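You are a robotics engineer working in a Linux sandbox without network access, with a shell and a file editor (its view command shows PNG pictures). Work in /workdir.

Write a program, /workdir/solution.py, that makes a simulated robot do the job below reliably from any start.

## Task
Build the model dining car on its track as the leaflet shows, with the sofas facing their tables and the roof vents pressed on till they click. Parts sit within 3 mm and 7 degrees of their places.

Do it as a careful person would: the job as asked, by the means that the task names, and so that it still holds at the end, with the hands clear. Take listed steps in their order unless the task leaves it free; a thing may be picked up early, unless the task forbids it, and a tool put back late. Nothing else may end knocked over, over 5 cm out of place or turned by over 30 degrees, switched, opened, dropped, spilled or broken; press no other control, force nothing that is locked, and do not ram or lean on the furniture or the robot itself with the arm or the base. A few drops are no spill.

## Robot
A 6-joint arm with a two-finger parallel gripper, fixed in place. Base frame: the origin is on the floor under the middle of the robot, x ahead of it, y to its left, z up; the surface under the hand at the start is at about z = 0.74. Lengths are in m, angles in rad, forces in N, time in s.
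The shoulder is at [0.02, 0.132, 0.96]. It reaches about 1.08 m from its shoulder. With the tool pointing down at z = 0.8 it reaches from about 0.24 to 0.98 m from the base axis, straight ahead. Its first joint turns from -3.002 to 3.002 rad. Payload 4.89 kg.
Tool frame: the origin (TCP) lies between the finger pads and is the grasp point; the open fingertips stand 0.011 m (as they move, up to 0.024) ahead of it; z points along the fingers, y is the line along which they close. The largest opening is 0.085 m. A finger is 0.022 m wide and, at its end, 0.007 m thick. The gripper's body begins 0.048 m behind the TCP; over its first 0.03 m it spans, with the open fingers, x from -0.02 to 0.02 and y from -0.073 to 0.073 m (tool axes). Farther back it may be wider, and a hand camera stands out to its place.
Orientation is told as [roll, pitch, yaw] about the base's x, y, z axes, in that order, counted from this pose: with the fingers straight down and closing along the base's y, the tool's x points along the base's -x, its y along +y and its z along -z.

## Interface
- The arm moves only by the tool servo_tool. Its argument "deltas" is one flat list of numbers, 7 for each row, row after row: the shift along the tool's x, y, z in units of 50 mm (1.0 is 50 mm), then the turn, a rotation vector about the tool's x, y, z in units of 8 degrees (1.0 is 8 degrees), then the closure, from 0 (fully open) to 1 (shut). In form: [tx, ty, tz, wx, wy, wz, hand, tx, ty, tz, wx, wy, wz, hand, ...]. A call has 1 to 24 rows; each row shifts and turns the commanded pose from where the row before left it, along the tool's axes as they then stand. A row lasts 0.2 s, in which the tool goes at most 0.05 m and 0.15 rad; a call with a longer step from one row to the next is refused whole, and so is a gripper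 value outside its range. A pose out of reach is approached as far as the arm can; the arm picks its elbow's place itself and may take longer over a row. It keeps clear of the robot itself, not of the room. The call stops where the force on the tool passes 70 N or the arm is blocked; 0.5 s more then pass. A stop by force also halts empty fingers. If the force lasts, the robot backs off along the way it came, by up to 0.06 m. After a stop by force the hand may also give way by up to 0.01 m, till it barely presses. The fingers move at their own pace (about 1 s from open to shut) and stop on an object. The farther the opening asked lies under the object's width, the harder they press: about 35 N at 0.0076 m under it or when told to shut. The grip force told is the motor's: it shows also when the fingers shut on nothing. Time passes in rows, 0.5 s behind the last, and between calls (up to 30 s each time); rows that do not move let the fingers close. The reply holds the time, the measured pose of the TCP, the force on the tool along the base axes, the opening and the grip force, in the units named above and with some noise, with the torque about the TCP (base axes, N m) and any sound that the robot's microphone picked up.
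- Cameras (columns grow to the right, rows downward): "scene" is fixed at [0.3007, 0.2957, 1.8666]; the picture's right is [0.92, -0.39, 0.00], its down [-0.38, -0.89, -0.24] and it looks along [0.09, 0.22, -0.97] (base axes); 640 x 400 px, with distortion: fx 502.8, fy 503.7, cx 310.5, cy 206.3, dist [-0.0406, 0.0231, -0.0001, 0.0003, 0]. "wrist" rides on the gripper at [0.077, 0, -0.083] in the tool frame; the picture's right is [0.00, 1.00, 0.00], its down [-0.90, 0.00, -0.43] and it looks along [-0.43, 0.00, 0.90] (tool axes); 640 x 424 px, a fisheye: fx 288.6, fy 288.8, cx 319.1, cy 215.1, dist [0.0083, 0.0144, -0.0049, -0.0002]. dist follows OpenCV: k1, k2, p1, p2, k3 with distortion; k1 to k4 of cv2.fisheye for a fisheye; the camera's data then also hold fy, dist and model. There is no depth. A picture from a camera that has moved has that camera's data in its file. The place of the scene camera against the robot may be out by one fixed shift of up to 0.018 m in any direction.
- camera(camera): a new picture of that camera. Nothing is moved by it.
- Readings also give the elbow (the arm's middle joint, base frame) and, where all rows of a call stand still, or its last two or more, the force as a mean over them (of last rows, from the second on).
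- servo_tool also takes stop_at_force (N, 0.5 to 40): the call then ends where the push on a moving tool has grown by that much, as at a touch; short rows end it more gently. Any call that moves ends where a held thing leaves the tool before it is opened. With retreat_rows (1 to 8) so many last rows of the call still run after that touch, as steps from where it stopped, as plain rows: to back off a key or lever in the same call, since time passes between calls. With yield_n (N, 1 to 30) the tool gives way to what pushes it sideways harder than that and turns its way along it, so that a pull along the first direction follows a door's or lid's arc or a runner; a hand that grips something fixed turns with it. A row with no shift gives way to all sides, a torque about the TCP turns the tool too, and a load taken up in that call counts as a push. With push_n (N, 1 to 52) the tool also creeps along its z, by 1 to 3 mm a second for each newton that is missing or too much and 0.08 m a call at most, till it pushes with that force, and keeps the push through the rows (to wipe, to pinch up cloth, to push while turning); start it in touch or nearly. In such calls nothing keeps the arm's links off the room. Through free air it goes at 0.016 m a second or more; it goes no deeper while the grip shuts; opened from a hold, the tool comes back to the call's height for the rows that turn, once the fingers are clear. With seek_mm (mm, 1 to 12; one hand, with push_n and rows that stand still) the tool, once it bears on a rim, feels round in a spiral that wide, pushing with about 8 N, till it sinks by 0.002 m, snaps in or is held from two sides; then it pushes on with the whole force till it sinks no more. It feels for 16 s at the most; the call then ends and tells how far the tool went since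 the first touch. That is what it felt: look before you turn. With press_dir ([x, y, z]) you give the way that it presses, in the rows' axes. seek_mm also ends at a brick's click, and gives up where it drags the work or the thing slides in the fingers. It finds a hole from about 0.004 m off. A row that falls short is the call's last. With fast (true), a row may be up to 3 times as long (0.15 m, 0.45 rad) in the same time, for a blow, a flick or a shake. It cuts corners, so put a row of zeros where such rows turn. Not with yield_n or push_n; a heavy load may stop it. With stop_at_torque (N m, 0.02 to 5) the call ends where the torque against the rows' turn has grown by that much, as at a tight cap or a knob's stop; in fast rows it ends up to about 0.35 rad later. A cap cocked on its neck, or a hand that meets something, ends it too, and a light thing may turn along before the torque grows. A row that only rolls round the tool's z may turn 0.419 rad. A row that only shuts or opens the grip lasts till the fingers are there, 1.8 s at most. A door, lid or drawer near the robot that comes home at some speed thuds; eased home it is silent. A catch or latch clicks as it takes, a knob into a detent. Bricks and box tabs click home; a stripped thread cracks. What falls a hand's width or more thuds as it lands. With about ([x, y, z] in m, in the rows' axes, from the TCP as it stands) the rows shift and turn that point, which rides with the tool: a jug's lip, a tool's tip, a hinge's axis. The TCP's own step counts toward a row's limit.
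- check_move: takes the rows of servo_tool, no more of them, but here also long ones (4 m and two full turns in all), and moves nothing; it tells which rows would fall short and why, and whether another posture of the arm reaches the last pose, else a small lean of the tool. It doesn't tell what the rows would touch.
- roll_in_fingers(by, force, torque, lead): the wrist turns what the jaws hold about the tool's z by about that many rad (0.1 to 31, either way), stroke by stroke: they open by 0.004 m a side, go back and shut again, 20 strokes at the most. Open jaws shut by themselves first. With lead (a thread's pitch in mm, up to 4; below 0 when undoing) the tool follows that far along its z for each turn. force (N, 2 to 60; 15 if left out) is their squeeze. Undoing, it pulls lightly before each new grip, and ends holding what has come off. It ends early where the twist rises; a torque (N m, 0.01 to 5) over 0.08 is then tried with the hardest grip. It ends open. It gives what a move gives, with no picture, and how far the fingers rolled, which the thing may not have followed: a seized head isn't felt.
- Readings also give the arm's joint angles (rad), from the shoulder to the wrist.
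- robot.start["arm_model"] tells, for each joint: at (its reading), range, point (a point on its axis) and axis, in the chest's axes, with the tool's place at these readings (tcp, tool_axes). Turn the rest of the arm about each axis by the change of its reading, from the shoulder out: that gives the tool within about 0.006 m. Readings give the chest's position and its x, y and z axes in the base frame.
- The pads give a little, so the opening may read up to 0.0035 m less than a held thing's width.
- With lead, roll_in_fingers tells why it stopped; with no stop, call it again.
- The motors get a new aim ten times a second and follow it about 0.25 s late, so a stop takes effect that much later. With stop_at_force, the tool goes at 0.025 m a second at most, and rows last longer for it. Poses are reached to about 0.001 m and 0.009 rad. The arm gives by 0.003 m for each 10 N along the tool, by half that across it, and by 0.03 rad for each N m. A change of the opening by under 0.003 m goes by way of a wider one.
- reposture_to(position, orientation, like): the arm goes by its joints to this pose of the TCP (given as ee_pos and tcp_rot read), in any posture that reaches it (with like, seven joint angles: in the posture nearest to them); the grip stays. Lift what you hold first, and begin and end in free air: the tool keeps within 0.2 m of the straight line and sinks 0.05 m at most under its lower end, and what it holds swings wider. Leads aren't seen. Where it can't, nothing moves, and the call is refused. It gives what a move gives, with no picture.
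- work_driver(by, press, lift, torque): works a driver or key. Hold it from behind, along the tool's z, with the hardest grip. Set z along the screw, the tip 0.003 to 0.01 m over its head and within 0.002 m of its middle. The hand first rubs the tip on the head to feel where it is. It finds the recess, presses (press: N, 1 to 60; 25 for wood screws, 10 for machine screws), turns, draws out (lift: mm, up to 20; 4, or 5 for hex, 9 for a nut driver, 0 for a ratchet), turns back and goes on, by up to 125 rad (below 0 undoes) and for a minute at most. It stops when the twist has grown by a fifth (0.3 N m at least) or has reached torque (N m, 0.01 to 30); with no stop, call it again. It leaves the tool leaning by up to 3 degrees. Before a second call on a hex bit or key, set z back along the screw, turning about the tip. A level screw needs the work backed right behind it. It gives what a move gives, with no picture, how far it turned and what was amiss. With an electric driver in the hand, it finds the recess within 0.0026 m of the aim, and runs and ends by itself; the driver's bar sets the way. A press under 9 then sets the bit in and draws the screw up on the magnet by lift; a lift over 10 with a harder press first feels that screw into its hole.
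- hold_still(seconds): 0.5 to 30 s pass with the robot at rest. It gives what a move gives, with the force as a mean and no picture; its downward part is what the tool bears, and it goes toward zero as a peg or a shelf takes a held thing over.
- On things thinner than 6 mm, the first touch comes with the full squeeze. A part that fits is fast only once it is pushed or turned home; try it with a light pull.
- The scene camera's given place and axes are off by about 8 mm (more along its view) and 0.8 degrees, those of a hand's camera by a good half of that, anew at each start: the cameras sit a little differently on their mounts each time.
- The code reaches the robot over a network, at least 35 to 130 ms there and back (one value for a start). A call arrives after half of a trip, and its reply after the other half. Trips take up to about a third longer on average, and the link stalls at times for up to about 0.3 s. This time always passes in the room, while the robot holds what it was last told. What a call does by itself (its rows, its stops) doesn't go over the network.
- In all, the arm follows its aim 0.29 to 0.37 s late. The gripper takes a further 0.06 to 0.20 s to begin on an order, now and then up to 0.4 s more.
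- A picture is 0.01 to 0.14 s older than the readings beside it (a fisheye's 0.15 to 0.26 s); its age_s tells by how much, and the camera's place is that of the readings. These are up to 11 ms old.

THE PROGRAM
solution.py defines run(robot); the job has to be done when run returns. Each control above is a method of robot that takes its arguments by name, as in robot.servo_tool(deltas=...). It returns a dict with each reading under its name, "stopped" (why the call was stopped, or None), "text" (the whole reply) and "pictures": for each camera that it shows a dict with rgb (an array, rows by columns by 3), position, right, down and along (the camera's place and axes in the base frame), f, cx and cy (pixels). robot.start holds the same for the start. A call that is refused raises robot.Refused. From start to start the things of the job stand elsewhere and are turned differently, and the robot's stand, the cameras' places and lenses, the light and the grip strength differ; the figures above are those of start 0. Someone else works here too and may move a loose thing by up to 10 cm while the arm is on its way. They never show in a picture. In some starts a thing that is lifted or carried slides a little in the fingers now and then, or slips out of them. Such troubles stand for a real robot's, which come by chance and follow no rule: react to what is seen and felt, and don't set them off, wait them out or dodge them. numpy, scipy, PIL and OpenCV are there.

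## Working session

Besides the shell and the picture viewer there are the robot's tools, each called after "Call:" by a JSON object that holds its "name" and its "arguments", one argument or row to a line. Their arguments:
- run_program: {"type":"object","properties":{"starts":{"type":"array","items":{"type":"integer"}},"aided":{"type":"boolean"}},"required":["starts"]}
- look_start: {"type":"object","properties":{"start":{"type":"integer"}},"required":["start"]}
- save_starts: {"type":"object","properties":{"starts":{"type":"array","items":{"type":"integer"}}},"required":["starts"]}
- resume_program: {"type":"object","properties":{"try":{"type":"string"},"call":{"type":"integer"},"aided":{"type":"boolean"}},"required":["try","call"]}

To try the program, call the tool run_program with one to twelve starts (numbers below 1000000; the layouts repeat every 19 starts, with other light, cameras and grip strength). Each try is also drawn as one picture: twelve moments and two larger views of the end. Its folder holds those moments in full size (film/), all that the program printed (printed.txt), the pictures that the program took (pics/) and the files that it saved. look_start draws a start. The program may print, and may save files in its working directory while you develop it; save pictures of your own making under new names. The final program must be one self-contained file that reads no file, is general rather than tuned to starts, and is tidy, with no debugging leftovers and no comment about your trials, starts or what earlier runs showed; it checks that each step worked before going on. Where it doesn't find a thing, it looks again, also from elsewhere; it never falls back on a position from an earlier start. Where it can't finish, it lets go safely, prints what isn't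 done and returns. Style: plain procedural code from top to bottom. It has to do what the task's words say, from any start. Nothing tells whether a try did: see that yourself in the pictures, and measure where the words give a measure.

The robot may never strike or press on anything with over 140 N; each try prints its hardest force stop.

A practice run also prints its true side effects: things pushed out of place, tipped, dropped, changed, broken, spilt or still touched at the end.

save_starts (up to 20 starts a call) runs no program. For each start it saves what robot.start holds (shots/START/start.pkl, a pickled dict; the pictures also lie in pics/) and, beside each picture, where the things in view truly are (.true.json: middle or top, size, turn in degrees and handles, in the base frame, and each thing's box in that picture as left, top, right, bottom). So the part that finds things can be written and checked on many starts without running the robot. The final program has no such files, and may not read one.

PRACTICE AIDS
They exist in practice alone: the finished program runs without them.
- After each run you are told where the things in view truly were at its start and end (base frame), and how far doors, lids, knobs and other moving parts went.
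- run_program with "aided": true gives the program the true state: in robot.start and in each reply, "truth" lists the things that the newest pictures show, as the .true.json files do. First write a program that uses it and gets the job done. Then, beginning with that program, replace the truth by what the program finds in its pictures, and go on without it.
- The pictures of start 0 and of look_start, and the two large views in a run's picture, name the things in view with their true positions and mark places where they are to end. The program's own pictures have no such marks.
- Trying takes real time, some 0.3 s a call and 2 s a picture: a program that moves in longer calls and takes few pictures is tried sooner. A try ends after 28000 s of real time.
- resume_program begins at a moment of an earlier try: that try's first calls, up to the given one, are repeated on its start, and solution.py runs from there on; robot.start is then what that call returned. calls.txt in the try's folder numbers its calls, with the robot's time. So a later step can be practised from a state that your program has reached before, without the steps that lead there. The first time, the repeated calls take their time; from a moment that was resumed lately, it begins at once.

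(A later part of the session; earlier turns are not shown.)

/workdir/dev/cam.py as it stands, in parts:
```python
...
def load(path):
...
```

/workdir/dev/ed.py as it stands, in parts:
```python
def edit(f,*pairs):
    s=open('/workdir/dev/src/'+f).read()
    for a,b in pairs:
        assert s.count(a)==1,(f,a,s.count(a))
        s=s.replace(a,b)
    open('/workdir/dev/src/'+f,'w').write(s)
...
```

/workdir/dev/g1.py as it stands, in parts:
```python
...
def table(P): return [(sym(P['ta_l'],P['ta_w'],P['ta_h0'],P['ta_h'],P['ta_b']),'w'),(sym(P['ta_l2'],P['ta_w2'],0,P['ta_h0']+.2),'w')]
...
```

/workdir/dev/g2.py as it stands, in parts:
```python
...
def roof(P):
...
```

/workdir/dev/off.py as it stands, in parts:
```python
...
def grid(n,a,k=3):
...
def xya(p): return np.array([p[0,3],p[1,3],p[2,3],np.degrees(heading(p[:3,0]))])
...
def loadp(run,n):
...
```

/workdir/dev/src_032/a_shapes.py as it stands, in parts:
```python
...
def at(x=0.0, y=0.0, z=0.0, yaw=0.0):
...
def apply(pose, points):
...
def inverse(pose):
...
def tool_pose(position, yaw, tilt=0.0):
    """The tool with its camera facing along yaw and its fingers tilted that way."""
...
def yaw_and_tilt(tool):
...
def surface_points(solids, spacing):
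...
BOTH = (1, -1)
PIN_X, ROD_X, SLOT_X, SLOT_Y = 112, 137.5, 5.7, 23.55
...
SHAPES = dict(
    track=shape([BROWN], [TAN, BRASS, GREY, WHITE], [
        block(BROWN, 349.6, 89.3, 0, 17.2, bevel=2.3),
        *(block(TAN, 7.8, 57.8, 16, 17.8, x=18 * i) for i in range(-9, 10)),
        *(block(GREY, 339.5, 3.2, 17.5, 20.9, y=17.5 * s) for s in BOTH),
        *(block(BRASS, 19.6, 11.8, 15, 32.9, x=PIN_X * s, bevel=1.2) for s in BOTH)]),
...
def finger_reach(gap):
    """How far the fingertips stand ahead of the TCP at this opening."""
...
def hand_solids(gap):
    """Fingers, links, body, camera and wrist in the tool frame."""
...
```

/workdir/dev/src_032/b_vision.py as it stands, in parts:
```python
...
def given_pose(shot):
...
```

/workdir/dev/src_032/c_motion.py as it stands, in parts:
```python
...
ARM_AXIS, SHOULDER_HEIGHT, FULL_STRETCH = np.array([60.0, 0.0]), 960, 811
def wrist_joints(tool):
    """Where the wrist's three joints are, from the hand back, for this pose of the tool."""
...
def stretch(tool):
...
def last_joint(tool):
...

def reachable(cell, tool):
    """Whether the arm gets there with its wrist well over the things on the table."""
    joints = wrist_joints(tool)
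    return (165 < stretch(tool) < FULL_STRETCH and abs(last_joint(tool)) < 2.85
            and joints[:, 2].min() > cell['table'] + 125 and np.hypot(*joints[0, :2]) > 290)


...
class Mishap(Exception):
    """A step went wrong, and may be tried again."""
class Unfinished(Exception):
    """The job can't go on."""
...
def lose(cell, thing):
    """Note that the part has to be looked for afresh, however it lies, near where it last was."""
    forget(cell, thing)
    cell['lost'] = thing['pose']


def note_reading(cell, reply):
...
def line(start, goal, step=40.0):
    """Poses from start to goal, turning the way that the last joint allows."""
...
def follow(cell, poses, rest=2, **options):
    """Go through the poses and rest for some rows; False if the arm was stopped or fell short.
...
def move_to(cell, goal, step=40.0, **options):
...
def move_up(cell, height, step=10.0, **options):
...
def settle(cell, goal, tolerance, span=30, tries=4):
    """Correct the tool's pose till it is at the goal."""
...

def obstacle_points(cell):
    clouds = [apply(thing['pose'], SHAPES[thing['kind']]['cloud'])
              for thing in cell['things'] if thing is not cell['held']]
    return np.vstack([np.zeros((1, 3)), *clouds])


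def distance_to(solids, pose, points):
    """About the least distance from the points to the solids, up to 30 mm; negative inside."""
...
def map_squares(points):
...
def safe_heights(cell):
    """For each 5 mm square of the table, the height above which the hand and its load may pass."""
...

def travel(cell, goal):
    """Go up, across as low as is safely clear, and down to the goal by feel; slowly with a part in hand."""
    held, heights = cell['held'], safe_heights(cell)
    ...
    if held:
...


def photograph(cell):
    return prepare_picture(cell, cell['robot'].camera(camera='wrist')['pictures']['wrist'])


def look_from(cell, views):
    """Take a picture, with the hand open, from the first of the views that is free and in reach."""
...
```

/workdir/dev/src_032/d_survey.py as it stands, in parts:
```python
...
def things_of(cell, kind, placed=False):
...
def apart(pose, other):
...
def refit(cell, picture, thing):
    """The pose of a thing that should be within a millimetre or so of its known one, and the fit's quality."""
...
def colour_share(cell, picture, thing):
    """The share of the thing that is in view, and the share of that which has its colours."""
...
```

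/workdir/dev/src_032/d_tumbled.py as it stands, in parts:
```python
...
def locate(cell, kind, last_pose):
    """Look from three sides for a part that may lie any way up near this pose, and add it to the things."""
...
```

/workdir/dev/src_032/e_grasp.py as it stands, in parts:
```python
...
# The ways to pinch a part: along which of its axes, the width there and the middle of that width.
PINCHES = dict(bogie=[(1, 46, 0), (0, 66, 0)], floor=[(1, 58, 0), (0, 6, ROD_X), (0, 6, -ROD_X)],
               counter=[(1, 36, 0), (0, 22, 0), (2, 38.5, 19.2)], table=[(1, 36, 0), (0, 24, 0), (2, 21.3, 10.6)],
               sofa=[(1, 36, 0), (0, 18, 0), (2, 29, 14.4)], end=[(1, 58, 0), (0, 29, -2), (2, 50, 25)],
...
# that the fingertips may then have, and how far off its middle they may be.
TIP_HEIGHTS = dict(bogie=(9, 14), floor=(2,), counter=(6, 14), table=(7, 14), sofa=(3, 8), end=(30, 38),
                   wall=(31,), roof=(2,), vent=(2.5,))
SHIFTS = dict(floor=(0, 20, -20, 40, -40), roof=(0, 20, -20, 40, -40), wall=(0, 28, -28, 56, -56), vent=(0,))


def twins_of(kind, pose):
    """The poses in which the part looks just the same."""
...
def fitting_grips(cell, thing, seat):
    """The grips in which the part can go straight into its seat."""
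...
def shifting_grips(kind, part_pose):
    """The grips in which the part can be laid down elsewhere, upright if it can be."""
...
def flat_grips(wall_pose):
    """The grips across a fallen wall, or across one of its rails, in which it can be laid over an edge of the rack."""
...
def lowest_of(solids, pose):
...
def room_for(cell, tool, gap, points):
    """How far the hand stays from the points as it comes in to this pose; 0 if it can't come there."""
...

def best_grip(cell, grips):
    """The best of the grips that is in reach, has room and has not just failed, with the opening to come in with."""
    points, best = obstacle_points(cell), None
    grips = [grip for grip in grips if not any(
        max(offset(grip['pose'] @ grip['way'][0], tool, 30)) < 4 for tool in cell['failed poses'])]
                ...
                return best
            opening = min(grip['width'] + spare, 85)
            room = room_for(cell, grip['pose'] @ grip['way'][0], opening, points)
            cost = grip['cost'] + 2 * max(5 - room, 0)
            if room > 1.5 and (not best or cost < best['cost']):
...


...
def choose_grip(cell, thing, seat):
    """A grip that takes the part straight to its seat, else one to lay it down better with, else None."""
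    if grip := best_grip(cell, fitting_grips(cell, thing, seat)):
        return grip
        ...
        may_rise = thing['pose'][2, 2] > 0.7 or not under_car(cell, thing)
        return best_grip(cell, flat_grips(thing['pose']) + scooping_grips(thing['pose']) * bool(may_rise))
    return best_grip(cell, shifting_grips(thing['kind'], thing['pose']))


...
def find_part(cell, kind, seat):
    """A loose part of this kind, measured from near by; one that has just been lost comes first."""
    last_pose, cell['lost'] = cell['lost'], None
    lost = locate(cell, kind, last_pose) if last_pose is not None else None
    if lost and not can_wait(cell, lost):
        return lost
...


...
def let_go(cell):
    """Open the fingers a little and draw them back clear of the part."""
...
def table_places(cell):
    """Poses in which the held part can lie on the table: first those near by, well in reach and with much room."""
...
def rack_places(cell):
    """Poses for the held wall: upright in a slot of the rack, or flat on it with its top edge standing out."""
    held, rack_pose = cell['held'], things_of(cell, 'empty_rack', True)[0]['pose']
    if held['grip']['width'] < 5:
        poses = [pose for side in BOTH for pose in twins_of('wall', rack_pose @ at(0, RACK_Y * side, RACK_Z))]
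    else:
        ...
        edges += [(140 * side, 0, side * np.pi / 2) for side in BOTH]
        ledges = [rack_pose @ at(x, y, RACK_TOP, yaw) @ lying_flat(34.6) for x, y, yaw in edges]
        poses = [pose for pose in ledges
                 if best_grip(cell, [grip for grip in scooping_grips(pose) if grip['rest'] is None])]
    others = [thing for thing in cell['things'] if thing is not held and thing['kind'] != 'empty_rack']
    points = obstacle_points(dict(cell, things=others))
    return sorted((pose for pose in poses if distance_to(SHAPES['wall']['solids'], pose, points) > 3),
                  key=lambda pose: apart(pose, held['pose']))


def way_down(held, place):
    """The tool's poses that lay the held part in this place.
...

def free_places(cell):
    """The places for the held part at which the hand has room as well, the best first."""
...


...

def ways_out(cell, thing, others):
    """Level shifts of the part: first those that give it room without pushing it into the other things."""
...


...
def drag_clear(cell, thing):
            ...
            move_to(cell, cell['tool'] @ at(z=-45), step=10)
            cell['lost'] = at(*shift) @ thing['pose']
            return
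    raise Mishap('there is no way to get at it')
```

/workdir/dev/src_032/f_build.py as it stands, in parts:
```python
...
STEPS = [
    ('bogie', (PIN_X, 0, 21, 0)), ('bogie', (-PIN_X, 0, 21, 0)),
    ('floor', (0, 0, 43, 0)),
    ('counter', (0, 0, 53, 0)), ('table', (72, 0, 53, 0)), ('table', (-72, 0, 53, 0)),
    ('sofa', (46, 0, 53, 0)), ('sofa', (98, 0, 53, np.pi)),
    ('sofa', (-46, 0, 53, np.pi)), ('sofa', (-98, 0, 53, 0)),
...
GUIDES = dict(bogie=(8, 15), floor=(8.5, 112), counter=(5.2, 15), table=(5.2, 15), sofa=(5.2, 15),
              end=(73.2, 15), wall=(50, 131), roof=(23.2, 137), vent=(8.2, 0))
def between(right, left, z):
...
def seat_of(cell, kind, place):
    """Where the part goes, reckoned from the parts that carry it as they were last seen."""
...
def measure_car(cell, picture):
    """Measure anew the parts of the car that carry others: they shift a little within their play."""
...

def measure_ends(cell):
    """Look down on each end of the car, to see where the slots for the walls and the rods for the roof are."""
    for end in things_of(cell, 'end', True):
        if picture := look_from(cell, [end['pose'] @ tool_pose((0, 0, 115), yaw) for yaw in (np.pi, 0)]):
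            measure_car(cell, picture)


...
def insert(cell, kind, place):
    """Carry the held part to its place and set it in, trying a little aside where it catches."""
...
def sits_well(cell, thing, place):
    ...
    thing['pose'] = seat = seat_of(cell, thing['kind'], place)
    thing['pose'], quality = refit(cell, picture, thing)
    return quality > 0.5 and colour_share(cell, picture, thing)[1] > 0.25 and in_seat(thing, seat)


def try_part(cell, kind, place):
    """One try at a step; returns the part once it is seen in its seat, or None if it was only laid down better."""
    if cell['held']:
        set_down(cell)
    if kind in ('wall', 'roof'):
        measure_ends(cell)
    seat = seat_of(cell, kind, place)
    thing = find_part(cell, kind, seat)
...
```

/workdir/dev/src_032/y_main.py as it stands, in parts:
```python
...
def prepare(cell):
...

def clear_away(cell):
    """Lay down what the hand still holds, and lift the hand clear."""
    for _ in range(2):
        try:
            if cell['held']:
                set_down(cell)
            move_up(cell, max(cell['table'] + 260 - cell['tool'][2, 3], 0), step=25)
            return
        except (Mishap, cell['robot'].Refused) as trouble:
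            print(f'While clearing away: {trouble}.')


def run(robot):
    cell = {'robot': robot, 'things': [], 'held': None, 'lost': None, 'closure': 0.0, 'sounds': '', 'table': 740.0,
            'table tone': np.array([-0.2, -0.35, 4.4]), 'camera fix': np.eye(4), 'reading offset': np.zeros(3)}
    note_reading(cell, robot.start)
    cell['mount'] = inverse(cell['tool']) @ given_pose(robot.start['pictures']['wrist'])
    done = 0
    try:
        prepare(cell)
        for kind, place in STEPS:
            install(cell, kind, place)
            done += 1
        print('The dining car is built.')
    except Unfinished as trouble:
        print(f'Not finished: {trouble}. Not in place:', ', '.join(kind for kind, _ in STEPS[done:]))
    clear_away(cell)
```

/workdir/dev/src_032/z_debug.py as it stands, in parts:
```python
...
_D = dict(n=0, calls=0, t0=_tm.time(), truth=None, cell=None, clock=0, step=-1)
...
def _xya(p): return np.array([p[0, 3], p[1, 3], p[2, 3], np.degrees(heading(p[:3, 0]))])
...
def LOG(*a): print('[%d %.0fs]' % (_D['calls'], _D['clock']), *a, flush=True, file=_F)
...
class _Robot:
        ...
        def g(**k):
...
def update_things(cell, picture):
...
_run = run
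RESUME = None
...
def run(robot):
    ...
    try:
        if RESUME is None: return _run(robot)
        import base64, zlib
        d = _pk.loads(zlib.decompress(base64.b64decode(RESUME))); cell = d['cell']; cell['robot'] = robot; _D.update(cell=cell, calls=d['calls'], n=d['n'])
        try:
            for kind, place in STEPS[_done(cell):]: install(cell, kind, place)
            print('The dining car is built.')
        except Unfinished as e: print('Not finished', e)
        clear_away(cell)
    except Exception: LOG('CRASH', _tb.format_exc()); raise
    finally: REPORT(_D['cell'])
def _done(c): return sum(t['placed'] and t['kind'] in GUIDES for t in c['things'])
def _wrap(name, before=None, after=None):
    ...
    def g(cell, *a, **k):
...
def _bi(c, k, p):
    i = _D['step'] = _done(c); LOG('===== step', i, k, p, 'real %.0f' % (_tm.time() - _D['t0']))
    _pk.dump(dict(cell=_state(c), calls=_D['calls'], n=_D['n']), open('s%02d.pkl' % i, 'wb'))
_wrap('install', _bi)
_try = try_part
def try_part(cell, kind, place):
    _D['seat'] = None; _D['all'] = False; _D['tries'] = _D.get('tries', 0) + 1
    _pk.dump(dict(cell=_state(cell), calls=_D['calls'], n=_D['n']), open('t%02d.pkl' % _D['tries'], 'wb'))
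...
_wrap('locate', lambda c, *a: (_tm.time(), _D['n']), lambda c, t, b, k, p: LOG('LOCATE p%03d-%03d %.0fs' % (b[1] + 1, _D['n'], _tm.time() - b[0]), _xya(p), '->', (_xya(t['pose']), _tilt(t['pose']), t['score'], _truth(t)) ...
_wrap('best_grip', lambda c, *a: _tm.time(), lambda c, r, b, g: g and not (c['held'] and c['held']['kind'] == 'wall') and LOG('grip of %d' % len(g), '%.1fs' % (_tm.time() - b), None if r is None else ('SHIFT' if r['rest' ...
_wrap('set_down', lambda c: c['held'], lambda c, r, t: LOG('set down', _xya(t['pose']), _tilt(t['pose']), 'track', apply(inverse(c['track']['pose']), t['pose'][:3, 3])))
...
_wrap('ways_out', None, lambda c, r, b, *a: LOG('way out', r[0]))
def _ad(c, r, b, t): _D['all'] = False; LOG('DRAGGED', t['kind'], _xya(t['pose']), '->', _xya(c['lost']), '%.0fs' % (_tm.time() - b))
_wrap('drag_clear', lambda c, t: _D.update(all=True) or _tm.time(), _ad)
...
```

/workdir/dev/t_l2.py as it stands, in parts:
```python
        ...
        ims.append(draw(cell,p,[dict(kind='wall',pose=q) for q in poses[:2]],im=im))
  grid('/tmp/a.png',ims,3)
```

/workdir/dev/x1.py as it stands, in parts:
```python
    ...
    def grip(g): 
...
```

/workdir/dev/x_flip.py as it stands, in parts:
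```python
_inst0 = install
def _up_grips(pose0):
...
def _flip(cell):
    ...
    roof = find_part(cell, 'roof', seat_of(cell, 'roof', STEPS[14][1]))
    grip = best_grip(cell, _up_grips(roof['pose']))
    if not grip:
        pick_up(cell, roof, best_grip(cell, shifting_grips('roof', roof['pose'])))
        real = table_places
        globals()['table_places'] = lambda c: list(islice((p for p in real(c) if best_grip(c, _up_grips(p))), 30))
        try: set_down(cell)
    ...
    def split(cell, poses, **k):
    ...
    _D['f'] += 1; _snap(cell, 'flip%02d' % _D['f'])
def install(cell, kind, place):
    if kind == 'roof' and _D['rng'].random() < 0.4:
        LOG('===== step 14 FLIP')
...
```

```bash
cd /workdir; cat dev/ed.py; cat > /tmp/e1.py <<'E'
import sys; sys.path.insert(0,'/workdir/dev')
from ed import *
edit('c_motion.py',
('''def reachable(cell, tool):
    """Whether the arm gets there with its wrist well over the things on the table."""
    joints = wrist_joints(tool)
    return (165 < stretch(tool) < FULL_STRETCH and abs(last_joint(tool)) < 2.85
            and joints[:, 2].min() > cell['table'] + 125 and np.hypot(*joints[0, :2]) > 290)
''','''def wrist_is_free(tool):
    """Whether the hand is well out of line with the wrist's first axis."""
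    _, middle, first = wrist_joints(tool)
    return abs((middle - first) @ tool[:3, 2]) < 0.8 * 134


def behind_leaflet(cell, tool):
    spots = [apply(inverse(leaflet['pose']), tool[:3, 3]) for leaflet in things_of(cell, 'leaflet', True)]
    return any(abs(x) < 290 and y > 60 and z < 295 for x, y, z in spots)


def reachable(cell, tool):
    """Whether the arm gets there with its wrist well over the things on the table."""
    joints = wrist_joints(tool)
    return (165 < stretch(tool) < FULL_STRETCH and abs(last_joint(tool)) < 2.85 and wrist_is_free(tool)
            and joints[:, 2].min() > cell['table'] + 125 and np.hypot(*joints[0, :2]) > 290
            and not behind_leaflet(cell, tool))
'''),
("cell['lost'] = thing['pose']","cell['lost'][thing['kind']] = thing['pose']"),
('''def obstacle_points(cell):
    clouds = [apply(thing['pose'], SHAPES[thing['kind']]['cloud'])
              for thing in cell['things'] if thing is not cell['held']]
''','''def obstacle_points(cell, but=None):
    clouds = [apply(thing['pose'], SHAPES[thing['kind']]['cloud'])
              for thing in cell['things'] if thing is not cell['held'] and thing is not but]
'''))
between('c_motion.py','def travel(cell, goal):','def photograph(cell):','''def way_over(heights, body, stops, step):
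    """Poses along the stops, raised so that the body's points clear the heights: first up, then down."""
    way = np.array([stops[0], *(pose for start, end in zip(stops, stops[1:]) for pose in line(start, end, step))])
    for _ in range(3):
        for pose in way:
            pose[:2, 3] *= 1 - max(stretch(pose) - FULL_STRETCH, 0) / np.hypot(*pose[:2, 3])
            points = apply(pose, body)
            pose[2, 3] += max((heights[map_squares(points)] - points[:, 2]).max(), 0)
        z = way[:, 2, 3]
        way[:, 2, 3] = np.minimum(np.maximum.accumulate(z), np.maximum.accumulate(z[::-1])[::-1])
    return way


def detours(cell, goal):
    """Lists of stops that lead the held part along either side of the car, and in from there."""
    track, direct = cell['track']['pose'], line(cell['aim'], goal, 20)
    for side in BOTH:
        stops = [at(*track[:3, 1] * (100 * side - (inverse(track) @ pose @ cell['held']['in hand'])[1, 3])) @ pose
                 for pose in (direct[len(direct) // 3], goal)]
        if all(reachable(cell, at(z=60) @ stop) for stop in stops):
            yield from (stops, stops[1:])


def travel(cell, goal):
    """Go up, across as low as is safely clear, and down to the goal by feel.

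    A part in hand is carried slowly, and round the tall things rather than over them.
    """
    held, heights, body = cell['held'], safe_heights(cell), surface_points(hand_solids(cell['gap']), 12)
    if held:
        step, body = 20, np.vstack([body, apply(held['in hand'], SHAPES[held['kind']]['cloud'])])
        ways = [way_over(heights, body, [cell['aim'], *stops, goal], step) for stops in [[], *detours(cell, goal)]]
        across = min(ways, key=lambda way: (((way @ held['in hand'])[:, 2, 3] - cell['table']) ** 2).sum())
    else:
        step = 32
        across = way_over(heights, body, [cell['aim'], goal], step)
    way = [pose for start, end in zip([cell['aim'], *across], across) for pose in line(start, end, 1.45 * step)]
    arrived = follow(cell, way)
    if arrived and across[-1, 2, 3] > goal[2, 3] + 1:
        arrived = move_to(cell, goal, step=5, stop_at_force=8)
    if not arrived:
        raise Mishap('the arm did not get to where it had to go')
    settle(cell, goal, 1.5, tries=2)


''')
edit('e_grasp.py',
('''PINCHES = dict(bogie=[(1, 46, 0), (0, 66, 0)], floor=[(1, 58, 0), (0, 6, ROD_X), (0, 6, -ROD_X)],
''','''PINCHES = dict(bogie=[(1, 46, 0), (0, 66, 0)], floor=[(1, 58, 0)],
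'''),
('''SHIFTS = dict(floor=(0, 20, -20, 40, -40), roof=(0, 20, -20, 40, -40), wall=(0, 28, -28, 56, -56), vent=(0,))
''','''SHIFTS = dict(floor=(0, 20, -20, 40, -40), roof=(0, 20, -20, 40, -40), wall=(0, 28, -28, 56, -56),
              sofa=(0, -5), vent=(0,))
'''),
('''def best_grip(cell, grips):
    """The best of the grips that is in reach, has room and has not just failed, with the opening to come in with."""
    points, best = obstacle_points(cell), None
''','''def between_pads(tool, gap, points):
    """Whether any of the points is between the fingers."""
    x, y, z = apply(inverse(tool @ at(z=finger_reach(gap))), points).T
    return ((abs(x) < 11) & (abs(y) < gap / 2) & (z < -3) & (z > -45)).any()


def best_grip(cell, thing, grips):
    """The best of the grips that is in reach, has room, takes nothing else along and has not just failed.

    It comes with the opening to come in with.
    """
    points, others, best = obstacle_points(cell), obstacle_points(cell, but=thing), None
'''),
('''            opening = min(grip['width'] + spare, 85)
            room = room_for(cell, grip['pose'] @ grip['way'][0], opening, points)
''','''            tool, opening = grip['pose'] @ grip['way'][0], min(grip['width'] + spare, 85)
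            if len(grip['way']) == 1 and between_pads(tool, opening, others):
                continue
            room = room_for(cell, tool, opening, points)
'''),
("best_grip(cell, fitting_grips(","best_grip(cell, thing, fitting_grips("),
("best_grip(cell, flat_grips(","best_grip(cell, thing, flat_grips("),
("best_grip(cell, shifting_grips(","best_grip(cell, thing, shifting_grips("),
("best_grip(cell, [grip for grip in scooping","best_grip(cell, held, [grip for grip in scooping"),
('''    last_pose, cell['lost'] = cell['lost'], None
    lost = locate(cell, kind, last_pose) if last_pose is not None else None
''','''    lost = locate(cell, kind, cell['lost'].pop(kind)) if kind in cell['lost'] else None
'''),
('''    others = [thing for thing in cell['things'] if thing is not held and thing['kind'] != 'empty_rack']
    points = obstacle_points(dict(cell, things=others))
''','''    points = obstacle_points(cell, but=stand)
'''),
('''    held, rack_pose = cell['held'], things_of(cell, 'empty_rack', True)[0]['pose']
''','''    held, stand = cell['held'], things_of(cell, 'empty_rack', True)[0]
'''),
("twins_of('wall', rack_pose @","twins_of('wall', stand['pose'] @"),
("ledges = [rack_pose @","ledges = [stand['pose'] @"),
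("            cell['lost'] = at(*shift) @ thing['pose']\n","            lose(cell, dict(thing, pose=at(*shift) @ thing['pose']))\n"),
)
between('e_grasp.py','def free_places(cell):','def ways_out(','''def free_places(cell, first):
    """The places for the held part at which the hand has room as well: this first one, then the best of the others."""
    held, points = cell['held'], obstacle_points(cell)
    on_rack, room, lift = (rack_places(cell), 1.5, 6) if held['kind'] == 'wall' else ([], 8, 0)
    for place in sorted(on_rack + table_places(cell), key=lambda place: not np.array_equal(place, first)):
        way = way_down(held, place)
        if (all(apart(way[0], tool) > 25 for tool in cell['failed poses'])
                and all(map(wrist_is_free, line(cell['aim'], way[0], 100)))
                and all(room_for(cell, at(z=lift) @ tool, held['grip']['width'] + 9, points) > room
                        for tool in way[::4])):
            yield place


def choose_place(cell, first=None):
    """The best free place for the held part; if it won't be upright there, one from which it can be set upright."""
    held, righting = cell['held'], []
    rest = held['grip']['rest']
    if rest is not None and rest[2, 2] < 0.8:
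        righting = [grip for grip in shifting_grips(held['kind'], rest) if grip['rest'][2, 2] > 0.8]
    places = []
    for place in islice(free_places(cell, first), 80):
        grips = [dict(grip, pose=place @ inverse(rest) @ grip['pose']) for grip in righting]
        if not grips or best_grip(cell, held, grips):
            return place
        places.append(place)
    if not places:
        raise Mishap('there is no room to lay it down')
    return places[0]


def set_down(cell):
    """Lay the held part on the table, or a wall on the rack, after a look at whether the place is still free."""
    held, place = cell['held'], choose_place(cell)
    try:
        travel(cell, at(z=55) @ way_down(held, place)[0])
        update_things(cell, photograph(cell))
        place = choose_place(cell, place)
        travel(cell, at(z=20) @ way_down(held, place)[0])
    except Mishap:
        cell['failed poses'].append(way_down(held, place)[0])
        raise
    follow(cell, [at(z=20) @ tool for tool in way_down(held, place)], rest=0, stop_at_force=15)
    move_up(cell, -26, step=1.5, stop_at_force=3)
    let_go(cell)
    held['pose'] = place
    lose(cell, held)


''')
edit('f_build.py',
('''def measure_ends(cell):
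    """Look down on each end of the car, to see where the slots for the walls and the rods for the roof are."""
    for end in things_of(cell, 'end', True):
        if picture := look_from(cell, [end['pose'] @ tool_pose((0, 0, 115), yaw) for yaw in (np.pi, 0)]):
            measure_car(cell, picture)
''','''def check_furniture(cell, picture):
    """Take furniture that has been knocked off its seat for lost, as long as no wall bars the way to it."""
    if things_of(cell, 'wall', True):
        return
    for thing in [thing for kind in ('counter', 'table', 'sofa') for thing in things_of(cell, kind, True)]:
        if colour_share(cell, picture, thing)[0] > 0.7 and refit(cell, picture, thing)[1] < 0.33:
            print(f"A {thing['kind']} is no longer in its place.")
            lose(cell, thing)


def inspect_car(cell):
    """Look down on each end of the car: at the slots for the walls, the rods for the roof and the furniture."""
    for end in things_of(cell, 'end', True):
        if picture := look_from(cell, [end['pose'] @ tool_pose((0, 0, 115), yaw) for yaw in (np.pi, 0)]):
            measure_car(cell, picture)
            check_furniture(cell, picture)
'''),
('''    thing['pose'], quality = refit(cell, picture, thing)
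    return quality > 0.5 and''','''    thing['pose'], quality = refit(cell, picture, thing)
    check_furniture(cell, picture)
    return quality > 0.5 and'''),
('''def try_part(cell, kind, place):
    """One try at a step; returns the part once it is seen in its seat, or None if it was only laid down better."""
    if cell['held']:
        set_down(cell)
    if kind in ('wall', 'roof'):
        measure_ends(cell)
''','''def steps_left(cell):
    return [step for step in STEPS if not any(thing.get('step') == step for thing in cell['things'])]


def try_part(cell, kind, place):
    """One try at a step; returns the part once it is seen in its seat, or None if there is more to do first."""
    if cell['held']:
        set_down(cell)
    if kind in ('wall', 'roof'):
        inspect_car(cell)
        if steps_left(cell)[0] != (kind, place):
            return None
'''))
s=open('/workdir/dev/src/f_build.py').read()
s=s[:s.index('def install(')]+'''def build(cell):
    """Carry out the leaflet's steps in their order, trying again where one goes wrong or comes undone."""
    tries = dict.fromkeys(STEPS, 0)
    while steps := steps_left(cell):
        kind, place = step = steps[0]
        cell['tries'] = tries[step]
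        tries[step] += 1
        if tries[step] > 14:
            raise Unfinished(f'the {kind} could not be put in its place')
        try:
            if thing := try_part(cell, kind, place):
                thing.update(pose=seat_of(cell, kind, place), placed=True, step=step)
                cell['failed poses'] = []
        except (Mishap, cell['robot'].Refused) as trouble:
            print(f'The {kind}: {trouble}.')


'''
open('/workdir/dev/src/f_build.py','w').write(s)
between('y_main.py','def clear_away(cell):','def run(robot):','''def clear_away(cell):
    """Lay down what the hand still holds, at the last just where it is, and lift the hand clear."""
    for attempt in range(3):
        try:
            if cell['held'] and attempt < 2:
                set_down(cell)
            elif cell['held']:
                move_up(cell, cell['table'] - cell['tool'][2, 3], step=3, stop_at_force=3)
                let_go(cell)
            move_up(cell, max(cell['table'] + 260 - cell['tool'][2, 3], 0), step=25)
            return
        except (Mishap, cell['robot'].Refused) as trouble:
            print(f'While clearing away: {trouble}.')


''')
s=open('/workdir/dev/src/y_main.py').read()
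s=s[:s.index('def run(')]+'''def run(robot):
    cell = {'robot': robot, 'things': [], 'held': None, 'lost': {}, 'failed poses': [], 'closure': 0.0, 'sounds': '',
            'table': 740.0, 'table tone': np.array([-0.2, -0.35, 4.4]), 'camera fix': np.eye(4),
            'reading offset': np.zeros(3)}
    note_reading(cell, robot.start)
    cell['mount'] = inverse(cell['tool']) @ given_pose(robot.start['pictures']['wrist'])
    try:
        prepare(cell)
        build(cell)
        print('The dining car is built.')
    except Unfinished as trouble:
        print(f'Not finished: {trouble}. Not in place:', ', '.join(kind for kind, _ in steps_left(cell)))
    clear_away(cell)
'''
open('/workdir/dev/src/y_main.py','w').write(s)
edit('z_debug.py',
('''        if RESUME is None: return _run(robot)
        import base64, zlib
        d = _pk.loads(zlib.decompress(base64.b64decode(RESUME))); cell = d['cell']; cell['robot'] = robot; _D.update(cell=cell, calls=d['calls'], n=d['n'])
        try:
            for kind, place in STEPS[_done(cell):]: install(cell, kind, place)
            print('The dining car is built.')
        except Unfinished as e: print('Not finished', e)
        clear_away(cell)
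''','''        return _run(robot)
'''),
('''    i = _D['step'] = _done(c); LOG''','''    if _D['step'] == STEPS.index((k, p)): return
    i = _D['step'] = STEPS.index((k, p)); LOG'''),
("_wrap('install', _bi)\n",""),
("    _D['seat'] = None; _D['all'] = False; _D['tries']","    _bi(cell, kind, place); _D['seat'] = None; _D['all'] = False; _D['tries']"),
("lambda c, r, b, g: g and not","lambda c, r, b, t, g: g and not"),
("_xya(c['lost'])","_xya(c['lost'][t['kind']])"),
)
open('/workdir/dev/src/z_debug.py','a').write('''
_wrap('check_furniture', lambda c, p: len(steps_left(c)), lambda c, r, b, p: b != len(steps_left(c)) and LOG('UNDONE p%03d' % _D['n'], steps_left(c)[0]))
''')
edit('../x_flip.py',("_inst0 = install","_inst0 = try_part"),("best_grip(cell, _up_grips(roof['pose']))\n    if not","best_grip(cell, roof, _up_grips(roof['pose']))\n    if not"),
("best_grip(cell, shifting","best_grip(cell, roof, shifting"),("best_grip(c, _up","best_grip(c, c['held'], _up"),("grip = best_grip(cell, _up","grip = best_grip(cell, roof, _up"),
("def install(cell, kind, place):\n    if kind == 'roof' and _D","def try_part(cell, kind, place):\n    if kind == 'roof' and cell['tries'] == 0 and _D"))
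E
python /tmp/e1.py; dev/make.sh; cat dev/x_flip.py | grep -n "best_grip"
```

```text
def edit(f,*pairs):
    s=open('/workdir/dev/src/'+f).read()
    for a,b in pairs:
        assert s.count(a)==1,(f,a,s.count(a))
        s=s.replace(a,b)
    open('/workdir/dev/src/'+f,'w').write(s)
def between(f,a,b,new):
    s=open('/workdir/dev/src/'+f).read(); i=s.index(a); j=s.index(b,i) if b else len(s)
    open('/workdir/dev/src/'+f,'w').write(s[:i]+new+s[j:])
1929 /workdir/solution.py
10:    grip = best_grip(cell, roof, _up_grips(roof['pose']))
12:        pick_up(cell, roof, best_grip(cell, roof, shifting_grips('roof', roof['pose'])))
14:        globals()['table_places'] = lambda c: list(islice((p for p in real(c) if best_grip(c, c['held'], _up_grips(p))), 30))
18:        grip = best_grip(cell, roof, _up_grips(roof['pose']))
```

```bash
cd /workdir; grep -n "SHIFT.*, 6, " runs/03[12]*/log.txt | cut -c1-120; grep -A2 "SHIFT.*, 6, " runs/03[12]*/log.txt | grep "pick p" | cut -c1-80; cat > /tmp/q.py <<'E'
exec(open('/workdir/dev/off.py').read())
def show(g): return None if g is None else ('SHIFT' if g['rest'] is not None else 'fit', np.degrees(yaw_and_tilt(g['pose']@g['way'][0])).round().tolist(), g['width'], g['opening'], g['tool'][:3,3], round(g['cost'],1))
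for a in sys.argv[1:]:
    run,n,kind,si=a.split(':'); c,p,_=loadp(run,int(n)); c['failed poses']=[]; c['lost']={}
    t=min(things_of(c,kind),key=lambda t:apart(t['pose'],c['tool']))
    t0=time.time(); g=choose_grip(c,t,seat_of(c,*STEPS[int(si)])); print(a,xya(t['pose']),'tilt',np.degrees(np.arccos(t['pose'][2,2])).round(),show(g),'%.1fs'%(time.time()-t0))
    if g is None:
        print('  way out',ways_out(c,t,obstacle_points(c,but=t))[0], 'track y', c['track']['pose'][:3,1])
E
python /tmp/q.py 032_start73:30:floor:2 032_start76:45:table:5
```

```text
runs/032_start73/log.txt:65:[94 226s] grip of 367 0.1s ('SHIFT', [-0.0, 0.0], 6, np.int64(17), array([-137.5 ,   -1.85, 
runs/032_start77/log.txt:65:[87 205s] grip of 276 0.2s ('SHIFT', [-0.0, 0.0], 6, np.int64(17), array([-137.5 ,   -0.26, 
runs/032_start78/log.txt:75:[124 305s] grip of 614 0.4s ('SHIFT', [46.0, 0.0], 6, np.int64(17), array([-137.5 ,    4.56,
runs/032_start80/log.txt:66:[93 215s] grip of 381 0.5s ('SHIFT', [44.0, 0.0], 6, np.int64(17), array([137.5 ,  -1.13,  7
runs/032_start73/log.txt-[103 274s] pick p030 gap 5.9 F [ 0.01 -0.16 -0.06] [ 0.
runs/032_start77/log.txt-[95 251s] pick p027 gap 6.1 F [-0.08  0.05 -0.07] [-0.6
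runs/032_start78/log.txt-[131 350s] pick p038 gap 5.9 F [ 0.29 -0.41  0.01] [-0.
runs/032_start80/log.txt-[103 265s] pick p027 gap 6.0 F [ 0.05 -0.09  0.06] [ 0.
032_start73:30:floor:2 [495.17  95.45 749.25 -90.23] tilt 17.0 None 0.3s
  way out [-38.64 -10.35   0.  ] track y [ 1.  0. -0.]
032_start76:45:table:5 [396.65 693.63 759.99 178.54] tilt 1.0 ('SHIFT', [63.0, -15.0], 24, np.float64(48.2), array([ 0.  , -6.25, 37.77]), np.float64(22.2)) 6.8s
```

```bash
cd /workdir; python /tmp/q.py 032_start77:27:floor:2 032_start78:38:floor:2 032_start80:27:floor:2; grep -h "DRAGGED" runs/0[23]*/log.txt | cut -c1-150; grep -l "DRAGGED floor" runs/0[23]*/log.txt
```

```text
032_start77:27:floor:2 [551.51  96.19 750.24 -90.41] tilt 18.0 None 0.3s
  way out [-48.3  -12.94   0.  ] track y [ 1.  0. -0.]
032_start78:38:floor:2 [373.92 375.41 740.55 -43.85] tilt 0.0 None 2.2s
  way out [-21.21 -21.21   0.  ] track y [ 0.71  0.71 -0.  ]
032_start80:27:floor:2 [345.54 495.96 749.3  -45.9 ] tilt 17.0 None 0.5s
  way out [-34.64 -20.     0.  ] track y [ 0.71  0.71 -0.  ]
[444 992s] DRAGGED roof [759.22  89.92 740.36  91.46] -> [774.22  63.94 740.36  91.46] 12s
[493 1142s] DRAGGED wall [294.75 864.76 789.94 135.42] -> [330.11 900.11 789.94 135.42] 22s
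[421 982s] DRAGGED wall [766.94 414.28 742.44 -88.15] -> [726.94 483.56 742.44 -88.15] 44s
[456 1114s] DRAGGED wall [724.95 487.02 740.38  98.6 ] -> [647.68 507.73 740.38  98.6 ] 36s
[545 1383s] DRAGGED wall [822.17 502.13 761.84 -90.82] -> [817.17 493.47 761.84 -90.82] 30s
[567 1460s] DRAGGED wall [816.77 492.84 761.84  89.26] -> [808.11 487.84 761.84  89.26] 29s
[723 1869s] DRAGGED roof [759.48  89.7  740.36  91.4 ] -> [774.48  63.72 740.36  91.4 ] 18s
[426 1039s] DRAGGED wall [411.67 578.75 759.24 -44.48] -> [454.97 603.75 759.24 -44.48] 27s
[703 1876s] DRAGGED wall [723.36 427.65 788.53 -95.64] -> [665.41 443.17 788.53 -95.64] 24s
[811 2334s] DRAGGED wall [723.39 427.47 787.92 -95.6 ] -> [665.43 443.   787.92 -95.6 ] 23s
[918 2781s] DRAGGED wall [694.66 430.1  746.17 -95.59] -> [636.71 445.63 746.17 -95.59] 30s
[491 1069s] DRAGGED wall [510.56 642.78 741.66 -44.08] -> [510.56 672.78 741.66 -44.08] 24s
[528 1256s] DRAGGED wall [ 383.95  716.71  742.33 -167.27] -> [ 357.97  701.71  742.33 -167.27] 36s
[550 1330s] DRAGGED wall [ 383.71  716.15  742.37 -167.74] -> [ 357.73  701.15  742.37 -167.74] 24s
[597 1466s] DRAGGED wall [381.52 719.94 742.26  15.45] -> [355.54 704.94 742.26  15.45] 31s
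[617 1535s] DRAGGED wall [381.06 718.38 742.43  14.51] -> [355.08 703.38 742.43  14.51] 27s
[638 1605s] DRAGGED wall [380.76 717.19 742.4   13.6 ] -> [354.78 702.19 742.4   13.6 ] 27s
[659 1673s] DRAGGED wall [ 380.38  716.41  742.53 -167.06] -> [ 354.4   701.41  742.53 -167.06] 26s
[680 1745s] DRAGGED wall [ 380.12  715.33  742.32 -167.64] -> [ 354.14  700.33  742.32 -167.64] 28s
[700 1820s] DRAGGED wall [379.86 714.39 742.45  11.72] -> [362.54 704.39 742.45  11.72] 27s
[720 1891s] DRAGGED wall [ 379.6   713.64  742.38 -168.8 ] -> [ 353.62  698.64  742.38 -168.8 ] 28s
[397 897s] DRAGGED wall [335.02 510.59 751.23 -46.14] -> [327.95 503.52 751.23 -46.14] 40s
[425 999s] DRAGGED wall [333.93 508.38 742.7  -44.75] -> [323.93 508.38 742.7  -44.75] 41s
[446 1073s] DRAGGED wall [338.26 518.19 757.77 -37.34] -> [415.53 497.48 757.77 -37.34] 37s
[474 1173s] DRAGGED wall [379.33 509.73 742.7  -35.31] -> [358.12 530.95 742.7  -35.31] 31s
[503 1284s] DRAGGED wall [360.44 525.87 742.7  -36.01] -> [334.46 540.87 742.7  -36.01] 29s
[533 1386s] DRAGGED wall [333.26 537.84 742.7  -40.8 ] -> [312.04 559.05 742.7  -40.8 ] 27s
[561 1491s] DRAGGED wall [317.75 550.62 742.7  -41.5 ] -> [296.54 571.84 742.7  -41.5 ] 34s
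[589 1593s] DRAGGED wall [305.48 562.19 744.54 -41.18] -> [286.16 557.01 744.54 -41.18] 27s
[625 1732s] DRAGGED wall [304.58 562.53 742.7  138.83] -> [283.37 583.74 742.7  138.83] 39s
[660 1869s] DRAGGED wall [289.37 575.05 742.7  140.36] -> [272.05 565.05 742.7  140.36] 32s
[689 1983s] DRAGGED wall [295.76 568.96 742.7  -41.2 ] -> [265.76 568.96 742.7  -41.2 ] 40s
[724 2130s] DRAGGED wall [294.14 572.19 744.67 139.13] -> [264.14 572.19 744.67 139.13] 29s
[761 2281s] DRAGGED wall [324.78 614.11 742.7  -40.35] -> [298.8  599.11 742.7  -40.35] 35s
[384 843s] DRAGGED wall [378.93 545.96 762.19 133.07] -> [407.22 574.25 762.19 133.07] 35s
[405 915s] DRAGGED wall [389.29 553.52 754.81 -46.72] -> [396.36 546.45 754.81 -46.72] 22s
[427 982s] DRAGGED wall [393.64 549.68 753.9  -46.61] -> [400.71 542.61 753.9  -46.61] 18s
[455 1078s] DRAGGED wall [396.65 546.8  752.7  -46.49] -> [405.31 541.8  752.7  -46.49] 24s
[483 1178s] DRAGGED wall [403.34 542.97 753.27 -45.38] -> [413.34 525.65 753.27 -45.38] 23s
[504 1250s] DRAGGED wall [408.16 534.7  753.22 -46.56] -> [429.37 513.49 753.22 -46.56] 29s
[556 1463s] DRAGGED wall [413.78 531.3  743.09 133.85] -> [392.56 552.52 743.09 133.85] 29s
[609 1669s] DRAGGED wall [412.49 536.04 742.79 134.96] -> [432.49 536.04 742.79 134.96] 21s
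[639 1789s] DRAGGED wall [429.98 535.54 742.79 132.82] -> [439.64 538.13 742.79 132.82] 33s
[702 2010s] DRAGGED wall [468.53 564.53 742.79 130.78] -> [483.53 538.55 742.79 130.78] 28s
[725 2087s] DRAGGED wall [446.48 505.91 742.79 130.88] -> [441.31 525.23 742.79 130.88] 23s
[460 1164s] DRAGGED roof [758.36  90.15 741.08  91.43] -> [779.57  68.93 741.08  91.43] 16s
[480 1125s] DRAGGED wall [325.63 707.39 741.74 142.63] -> [315.63 707.39 741.74 142.63] 29s
[455 1136s] DRAGGED roof [527.08 467.01 740.27 130.49] -> [553.06 482.01 740.27 130.49] 24s
[403 970s] DRAGGED wall [221.75 676.76 742.53 136.34] -> [200.54 655.55 742.53 136.34] 21s
[388 911s] DRAGGED roof [576.7  416.73 749.15 -38.54] -> [597.92 437.95 749.15 -38.54] 23s
[544 1301s] DRAGGED vent [637.29 209.35 749.15  -3.01] -> [667.29 209.35 749.15  -3.01] 19s
[248 668s] DRAGGED sofa [366.03 505.57 808.31 144.55] -> [309.46 449.01 808.31 144.55] 29s
[265 729s] DRAGGED sofa [364.92 504.94 808.68 149.93] -> [308.35 448.37 808.68 149.93] 31s
[688 1853s] DRAGGED vent [609.79 337.83 749.08 -61.84] -> [649.79 337.83 749.08 -61.84] 20s
[703 1902s] DRAGGED vent [628.04 343.31 749.08 106.52] -> [658.04 343.31 749.08 106.52] 20s
[544 1309s] DRAGGED roof [758.47  90.22 740.33  91.42] -> [779.68  69.   740.33  91.42] 15s
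[583 1418s] DRAGGED roof [517.9  530.45 740.24 135.82] -> [546.18 558.73 740.24 135.82] 20s
[476 1184s] DRAGGED roof [584.19 534.25 740.9  134.81] -> [605.4  555.46 740.9  134.81] 32s
[579 1437s] DRAGGED roof [435.24 485.33 740.13 130.35] -> [456.45 506.55 740.13 130.35] 33s
```

```bash
cd /workdir; cat > /tmp/q2.py <<'E'
exec(open('/workdir/dev/off.py').read())
for run,n in (('032_start73',30),('032_start77',27),('032_start80',27)):
    c,p,_=loadp(run,n); c['failed poses']=[]
    t=things_of(c,'floor')[0]; pts=obstacle_points(c)
    print(run, apply(inverse(c['track']['pose']),apply(t['pose'],[(0,29,0),(0,-29,0)])))
    for h in (2,4,5,6,7):
      for op in (69,65,62):
        tool=t['pose']@tool_pose((0,0,h+finger_reach(58)),0)
        hand=hand_solids(op)
        print(h,op,'low %.1f'%(lowest_of(hand,tool)-c['table']),reachable(c,tool),'dist %.1f'%distance_to(hand,tool,pts),'others %.1f'%distance_to(hand,tool,obstacle_points(c,but=t)),between_pads(tool,op,obstacle_points(c,but=t)))
E
python /tmp/q2.py
```

```text
032_start73 [[  4.05 -41.72  17.04]
 [  3.79 -97.3    0.46]]
2 69 low 1.4 True dist 5.1 others 5.1 False
2 65 low 0.9 True dist 3.6 others 4.0 False
2 62 low 0.6 True dist 2.1 others 3.2 False
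4 69 low 3.3 True dist 5.6 others 7.1 False
4 65 low 2.8 True dist 3.6 others 6.0 False
4 62 low 2.5 True dist 2.1 others 5.2 False
5 69 low 4.3 True dist 5.6 others 8.1 False
5 65 low 3.8 True dist 3.6 others 7.0 False
5 62 low 3.4 True dist 2.1 others 6.2 False
6 69 low 5.2 True dist 5.6 others 9.1 False
6 65 low 4.7 True dist 3.6 others 8.0 False
6 62 low 4.4 True dist 2.1 others 7.2 False
7 69 low 6.2 True dist 5.6 others 10.1 False
7 65 low 5.7 True dist 3.6 others 9.0 False
7 62 low 5.4 True dist 2.1 others 8.2 False
032_start77 [[  3.82 -36.66  18.71]
 [  3.35 -91.73   0.5 ]]
2 69 low 1.0 True dist 5.6 others 7.1 False
2 65 low 0.5 True dist 3.6 others 6.0 False
2 62 low 0.3 True dist 2.1 others 5.2 False
4 69 low 2.9 True dist 5.6 others 9.1 False
4 65 low 2.4 True dist 3.6 others 7.3 False
4 62 low 2.2 True dist 2.1 others 5.8 False
5 69 low 3.8 True dist 5.6 others 9.2 False
5 65 low 3.4 True dist 3.6 others 7.3 False
5 62 low 3.1 True dist 2.1 others 6.2 False
6 69 low 4.8 True dist 5.6 others 9.2 False
6 65 low 4.3 True dist 3.6 others 8.0 False
6 62 low 4.1 True dist 2.1 others 7.2 False
7 69 low 5.7 True dist 5.6 others 10.1 False
7 65 low 5.3 True dist 3.6 others 9.0 False
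7 62 low 5.0 True dist 2.1 others 8.2 False
032_start80 [[-55.67 -41.85  17.52]
 [-56.44 -97.21   0.21]]
2 69 low 0.9 True dist 5.5 others 5.5 False
2 65 low 0.5 True dist 3.6 others 4.4 False
2 62 low 0.2 True dist 2.1 others 3.6 False
4 69 low 2.8 True dist 5.6 others 7.5 False
4 65 low 2.4 True dist 3.6 others 6.4 False
4 62 low 2.1 True dist 2.1 others 5.6 False
5 69 low 3.8 True dist 5.6 others 8.5 False
5 65 low 3.3 True dist 3.6 others 7.4 False
5 62 low 3.0 True dist 2.1 others 6.6 False
6 69 low 4.8 True dist 5.6 others 9.5 False
6 65 low 4.3 True dist 3.6 others 8.4 False
6 62 low 4.0 True dist 2.1 others 7.6 False
7 69 low 5.7 True dist 5.6 others 10.5 False
7 65 low 5.2 True dist 3.6 others 9.4 False
7 62 low 4.9 True dist 2.1 others 8.6 False
```

```bash
cd /workdir; python - <<'E'
import sys; sys.path.insert(0,'/workdir/dev')
from ed import *
edit('e_grasp.py',("floor=(2,), counter=(6, 14)","floor=(2, 4), counter=(6, 14)"),("wall=(31,), roof=(2,)","wall=(31,), roof=(2, 4)"))
E
cat > /tmp/q2.py <<'E'
exec(open('/workdir/dev/off.py').read())
import matplotlib; matplotlib.use('Agg'); import matplotlib.pyplot as plt
fig,axs=plt.subplots(3,2,figsize=(20,14))
for ax,run in zip(axs.ravel(),('032_start72','032_start74','032_start75','032_start80','032_start82','031_start56')):
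  for si in range(0,17):
    c=pickle.load(open(f'/workdir/runs/{run}/s{si:02d}.pkl','rb'))['cell']; c['failed poses']=[]
    kind,place=STEPS[si]; seat=seat_of(c,kind,place)
    if not things_of(c,kind): continue
    t=min(things_of(c,kind),key=lambda t:apart(t['pose'],seat))
    g=best_grip(c,t,fitting_grips(c,t,seat))
    if not g: print(run,si,'nogrip'); continue
    t['in hand']=inverse(g['tool']); c['held']=t; c['aim']=g['pose']@g['tool']; c['gap']=g['width']
    goal=at(z=GUIDES[kind][0]+12)@seat@g['tool']
    heights,body=safe_heights(c),surface_points(hand_solids(c['gap']),12); body=np.vstack([body,apply(t['in hand'],SHAPES[kind]['cloud'])])
    t0=time.time()
    ways=[way_over(heights,body,[c['aim'],*s,goal],20) for s in [[],*detours(c,goal)]]
    H=[(w@t['in hand'])[:,2,3]-c['table'] for w in ways]; k=np.argmin([(h**2).sum() for h in H])
    T=inverse(c['track']['pose']); P=(T@ways[k]@t['in hand'])[:,:3,3]
    ax.scatter(P[:,0],P[:,1],c=P[:,2],vmin=50,vmax=140,cmap='jet',s=15); ax.plot(P[:,0],P[:,1],lw=.5); ax.text(*P[0,:2],kind); ax.set_aspect(1)
    print(run,si,kind,'direct max %.0f n %d high %d'%(H[0].max(),len(H[0]),(H[0]>85).sum()),'chosen',k,'max %.0f n %d high %d'%(H[k].max(),len(H[k]),(H[k]>85).sum()),'%.1fs'%(time.time()-t0))
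plt.tight_layout(); plt.savefig('/tmp/a.png',dpi=80)
E
python /tmp/q2.py 2>&1 | head -60
```

```text
Traceback (most recent call last):
  File "/tmp/q2.py", line 2, in <module>
    import matplotlib; matplotlib.use('Agg'); import matplotlib.pyplot as plt
    ^^^^^^^^^^^^^^^^^
ModuleNotFoundError: No module named 'matplotlib'
```

```bash
cd /workdir; python - <<'E'
s=open('/tmp/q2.py').read()
s=s.replace("import matplotlib; matplotlib.use('Agg'); import matplotlib.pyplot as plt\nfig,axs=plt.subplots(3,2,figsize=(20,14))","axs=np.full((6,500,1000,3),255,np.uint8)").replace("axs.ravel()","axs")
s=s.replace("ax.scatter(P[:,0],P[:,1],c=P[:,2],vmin=50,vmax=140,cmap='jet',s=15); ax.plot(P[:,0],P[:,1],lw=.5); ax.text(*P[0,:2],kind); ax.set_aspect(1)",
"U=(P[:,:2]*(1,-1)+(500,250)).astype(np.int32); cv2.polylines(ax,[U],False,(150,150,150)); [cv2.circle(ax,tuple(map(int,u)),3,(int(np.clip((z-55)*3,0,255)),0,int(255-np.clip((z-55)*3,0,255))),-1) for u,z in zip(U,P[:,2])]; cv2.putText(ax,kind,tuple(map(int,U[0])),0,.5,(0,0,0)); cv2.rectangle(ax,(350,221),(650,279),(0,150,0))")
s=s.replace("plt.tight_layout(); plt.savefig('/tmp/a.png',dpi=80)","grid('/tmp/a.png',list(axs),2)")
open('/tmp/q2.py','w').write(s)
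E
python /tmp/q2.py > /tmp/o.txt 2>&1; head -36 /tmp/o.txt
```

```text
032_start72 0 bogie direct max 54 n 24 high 0 chosen 0 max 54 n 24 high 0 0.3s
032_start72 1 bogie direct max 54 n 12 high 0 chosen 0 max 54 n 12 high 0 0.1s
032_start72 2 floor direct max 64 n 9 high 0 chosen 0 max 64 n 9 high 0 0.1s
032_start72 3 counter direct max 139 n 24 high 11 chosen 3 max 71 n 29 high 0 0.2s
032_start72 4 table direct max 71 n 17 high 0 chosen 0 max 71 n 17 high 0 0.2s
032_start72 5 table direct max 132 n 18 high 12 chosen 4 max 71 n 24 high 0 0.2s
032_start72 6 sofa direct max 139 n 34 high 12 chosen 4 max 87 n 40 high 4 0.2s
032_start72 7 nogrip
032_start72 8 sofa direct max 139 n 41 high 22 chosen 4 max 87 n 47 high 3 0.2s
032_start72 9 sofa direct max 139 n 31 high 6 chosen 3 max 87 n 37 high 4 0.2s
032_start72 10 end direct max 139 n 24 high 10 chosen 0 max 139 n 24 high 10 0.2s
032_start72 11 end direct max 139 n 13 high 5 chosen 0 max 139 n 13 high 5 0.1s
032_start72 12 wall direct max 137 n 20 high 11 chosen 2 max 137 n 24 high 10 0.1s
032_start72 13 wall direct max 139 n 22 high 11 chosen 0 max 139 n 22 high 11 0.1s
032_start72 14 roof direct max 139 n 12 high 8 chosen 0 max 139 n 12 high 8 0.1s
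032_start72 15 vent direct max 139 n 36 high 33 chosen 0 max 139 n 36 high 33 0.2s
032_start72 16 vent direct max 139 n 31 high 12 chosen 0 max 139 n 31 high 12 0.2s
032_start74 0 bogie direct max 54 n 19 high 0 chosen 0 max 54 n 19 high 0 0.1s
032_start74 1 bogie direct max 61 n 33 high 0 chosen 0 max 61 n 33 high 0 0.2s
032_start74 2 floor direct max 64 n 9 high 0 chosen 0 max 64 n 9 high 0 0.1s
032_start74 3 counter direct max 71 n 15 high 0 chosen 0 max 71 n 15 high 0 0.1s
032_start74 4 table direct max 104 n 19 high 4 chosen 3 max 71 n 24 high 0 0.2s
032_start74 5 table direct max 139 n 20 high 4 chosen 4 max 71 n 23 high 0 0.2s
032_start74 6 sofa direct max 139 n 41 high 26 chosen 1 max 87 n 47 high 3 0.3s
032_start74 7 sofa direct max 139 n 55 high 14 chosen 3 max 87 n 60 high 3 0.3s
032_start74 8 sofa direct max 139 n 47 high 27 chosen 4 max 87 n 52 high 3 0.3s
032_start74 9 sofa direct max 139 n 23 high 5 chosen 4 max 87 n 27 high 3 0.1s
032_start74 10 end direct max 139 n 13 high 5 chosen 0 max 139 n 13 high 5 0.2s
032_start74 11 end direct max 139 n 33 high 15 chosen 0 max 139 n 33 high 15 0.2s
032_start74 12 wall direct max 116 n 21 high 11 chosen 1 max 116 n 25 high 10 0.1s
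032_start74 13 wall direct max 139 n 21 high 17 chosen 3 max 116 n 28 high 10 0.1s
032_start74 14 roof direct max 139 n 11 high 8 chosen 0 max 139 n 11 high 8 0.1s
032_start74 15 vent direct max 139 n 20 high 11 chosen 0 max 139 n 20 high 11 0.2s
032_start74 16 vent direct max 139 n 29 high 11 chosen 0 max 139 n 29 high 11 0.2s
032_start75 0 bogie direct max 54 n 13 high 0 chosen 0 max 54 n 13 high 0 0.2s
032_start75 1 bogie direct max 54 n 25 high 0 chosen 0 max 54 n 25 high 0 0.2s
```

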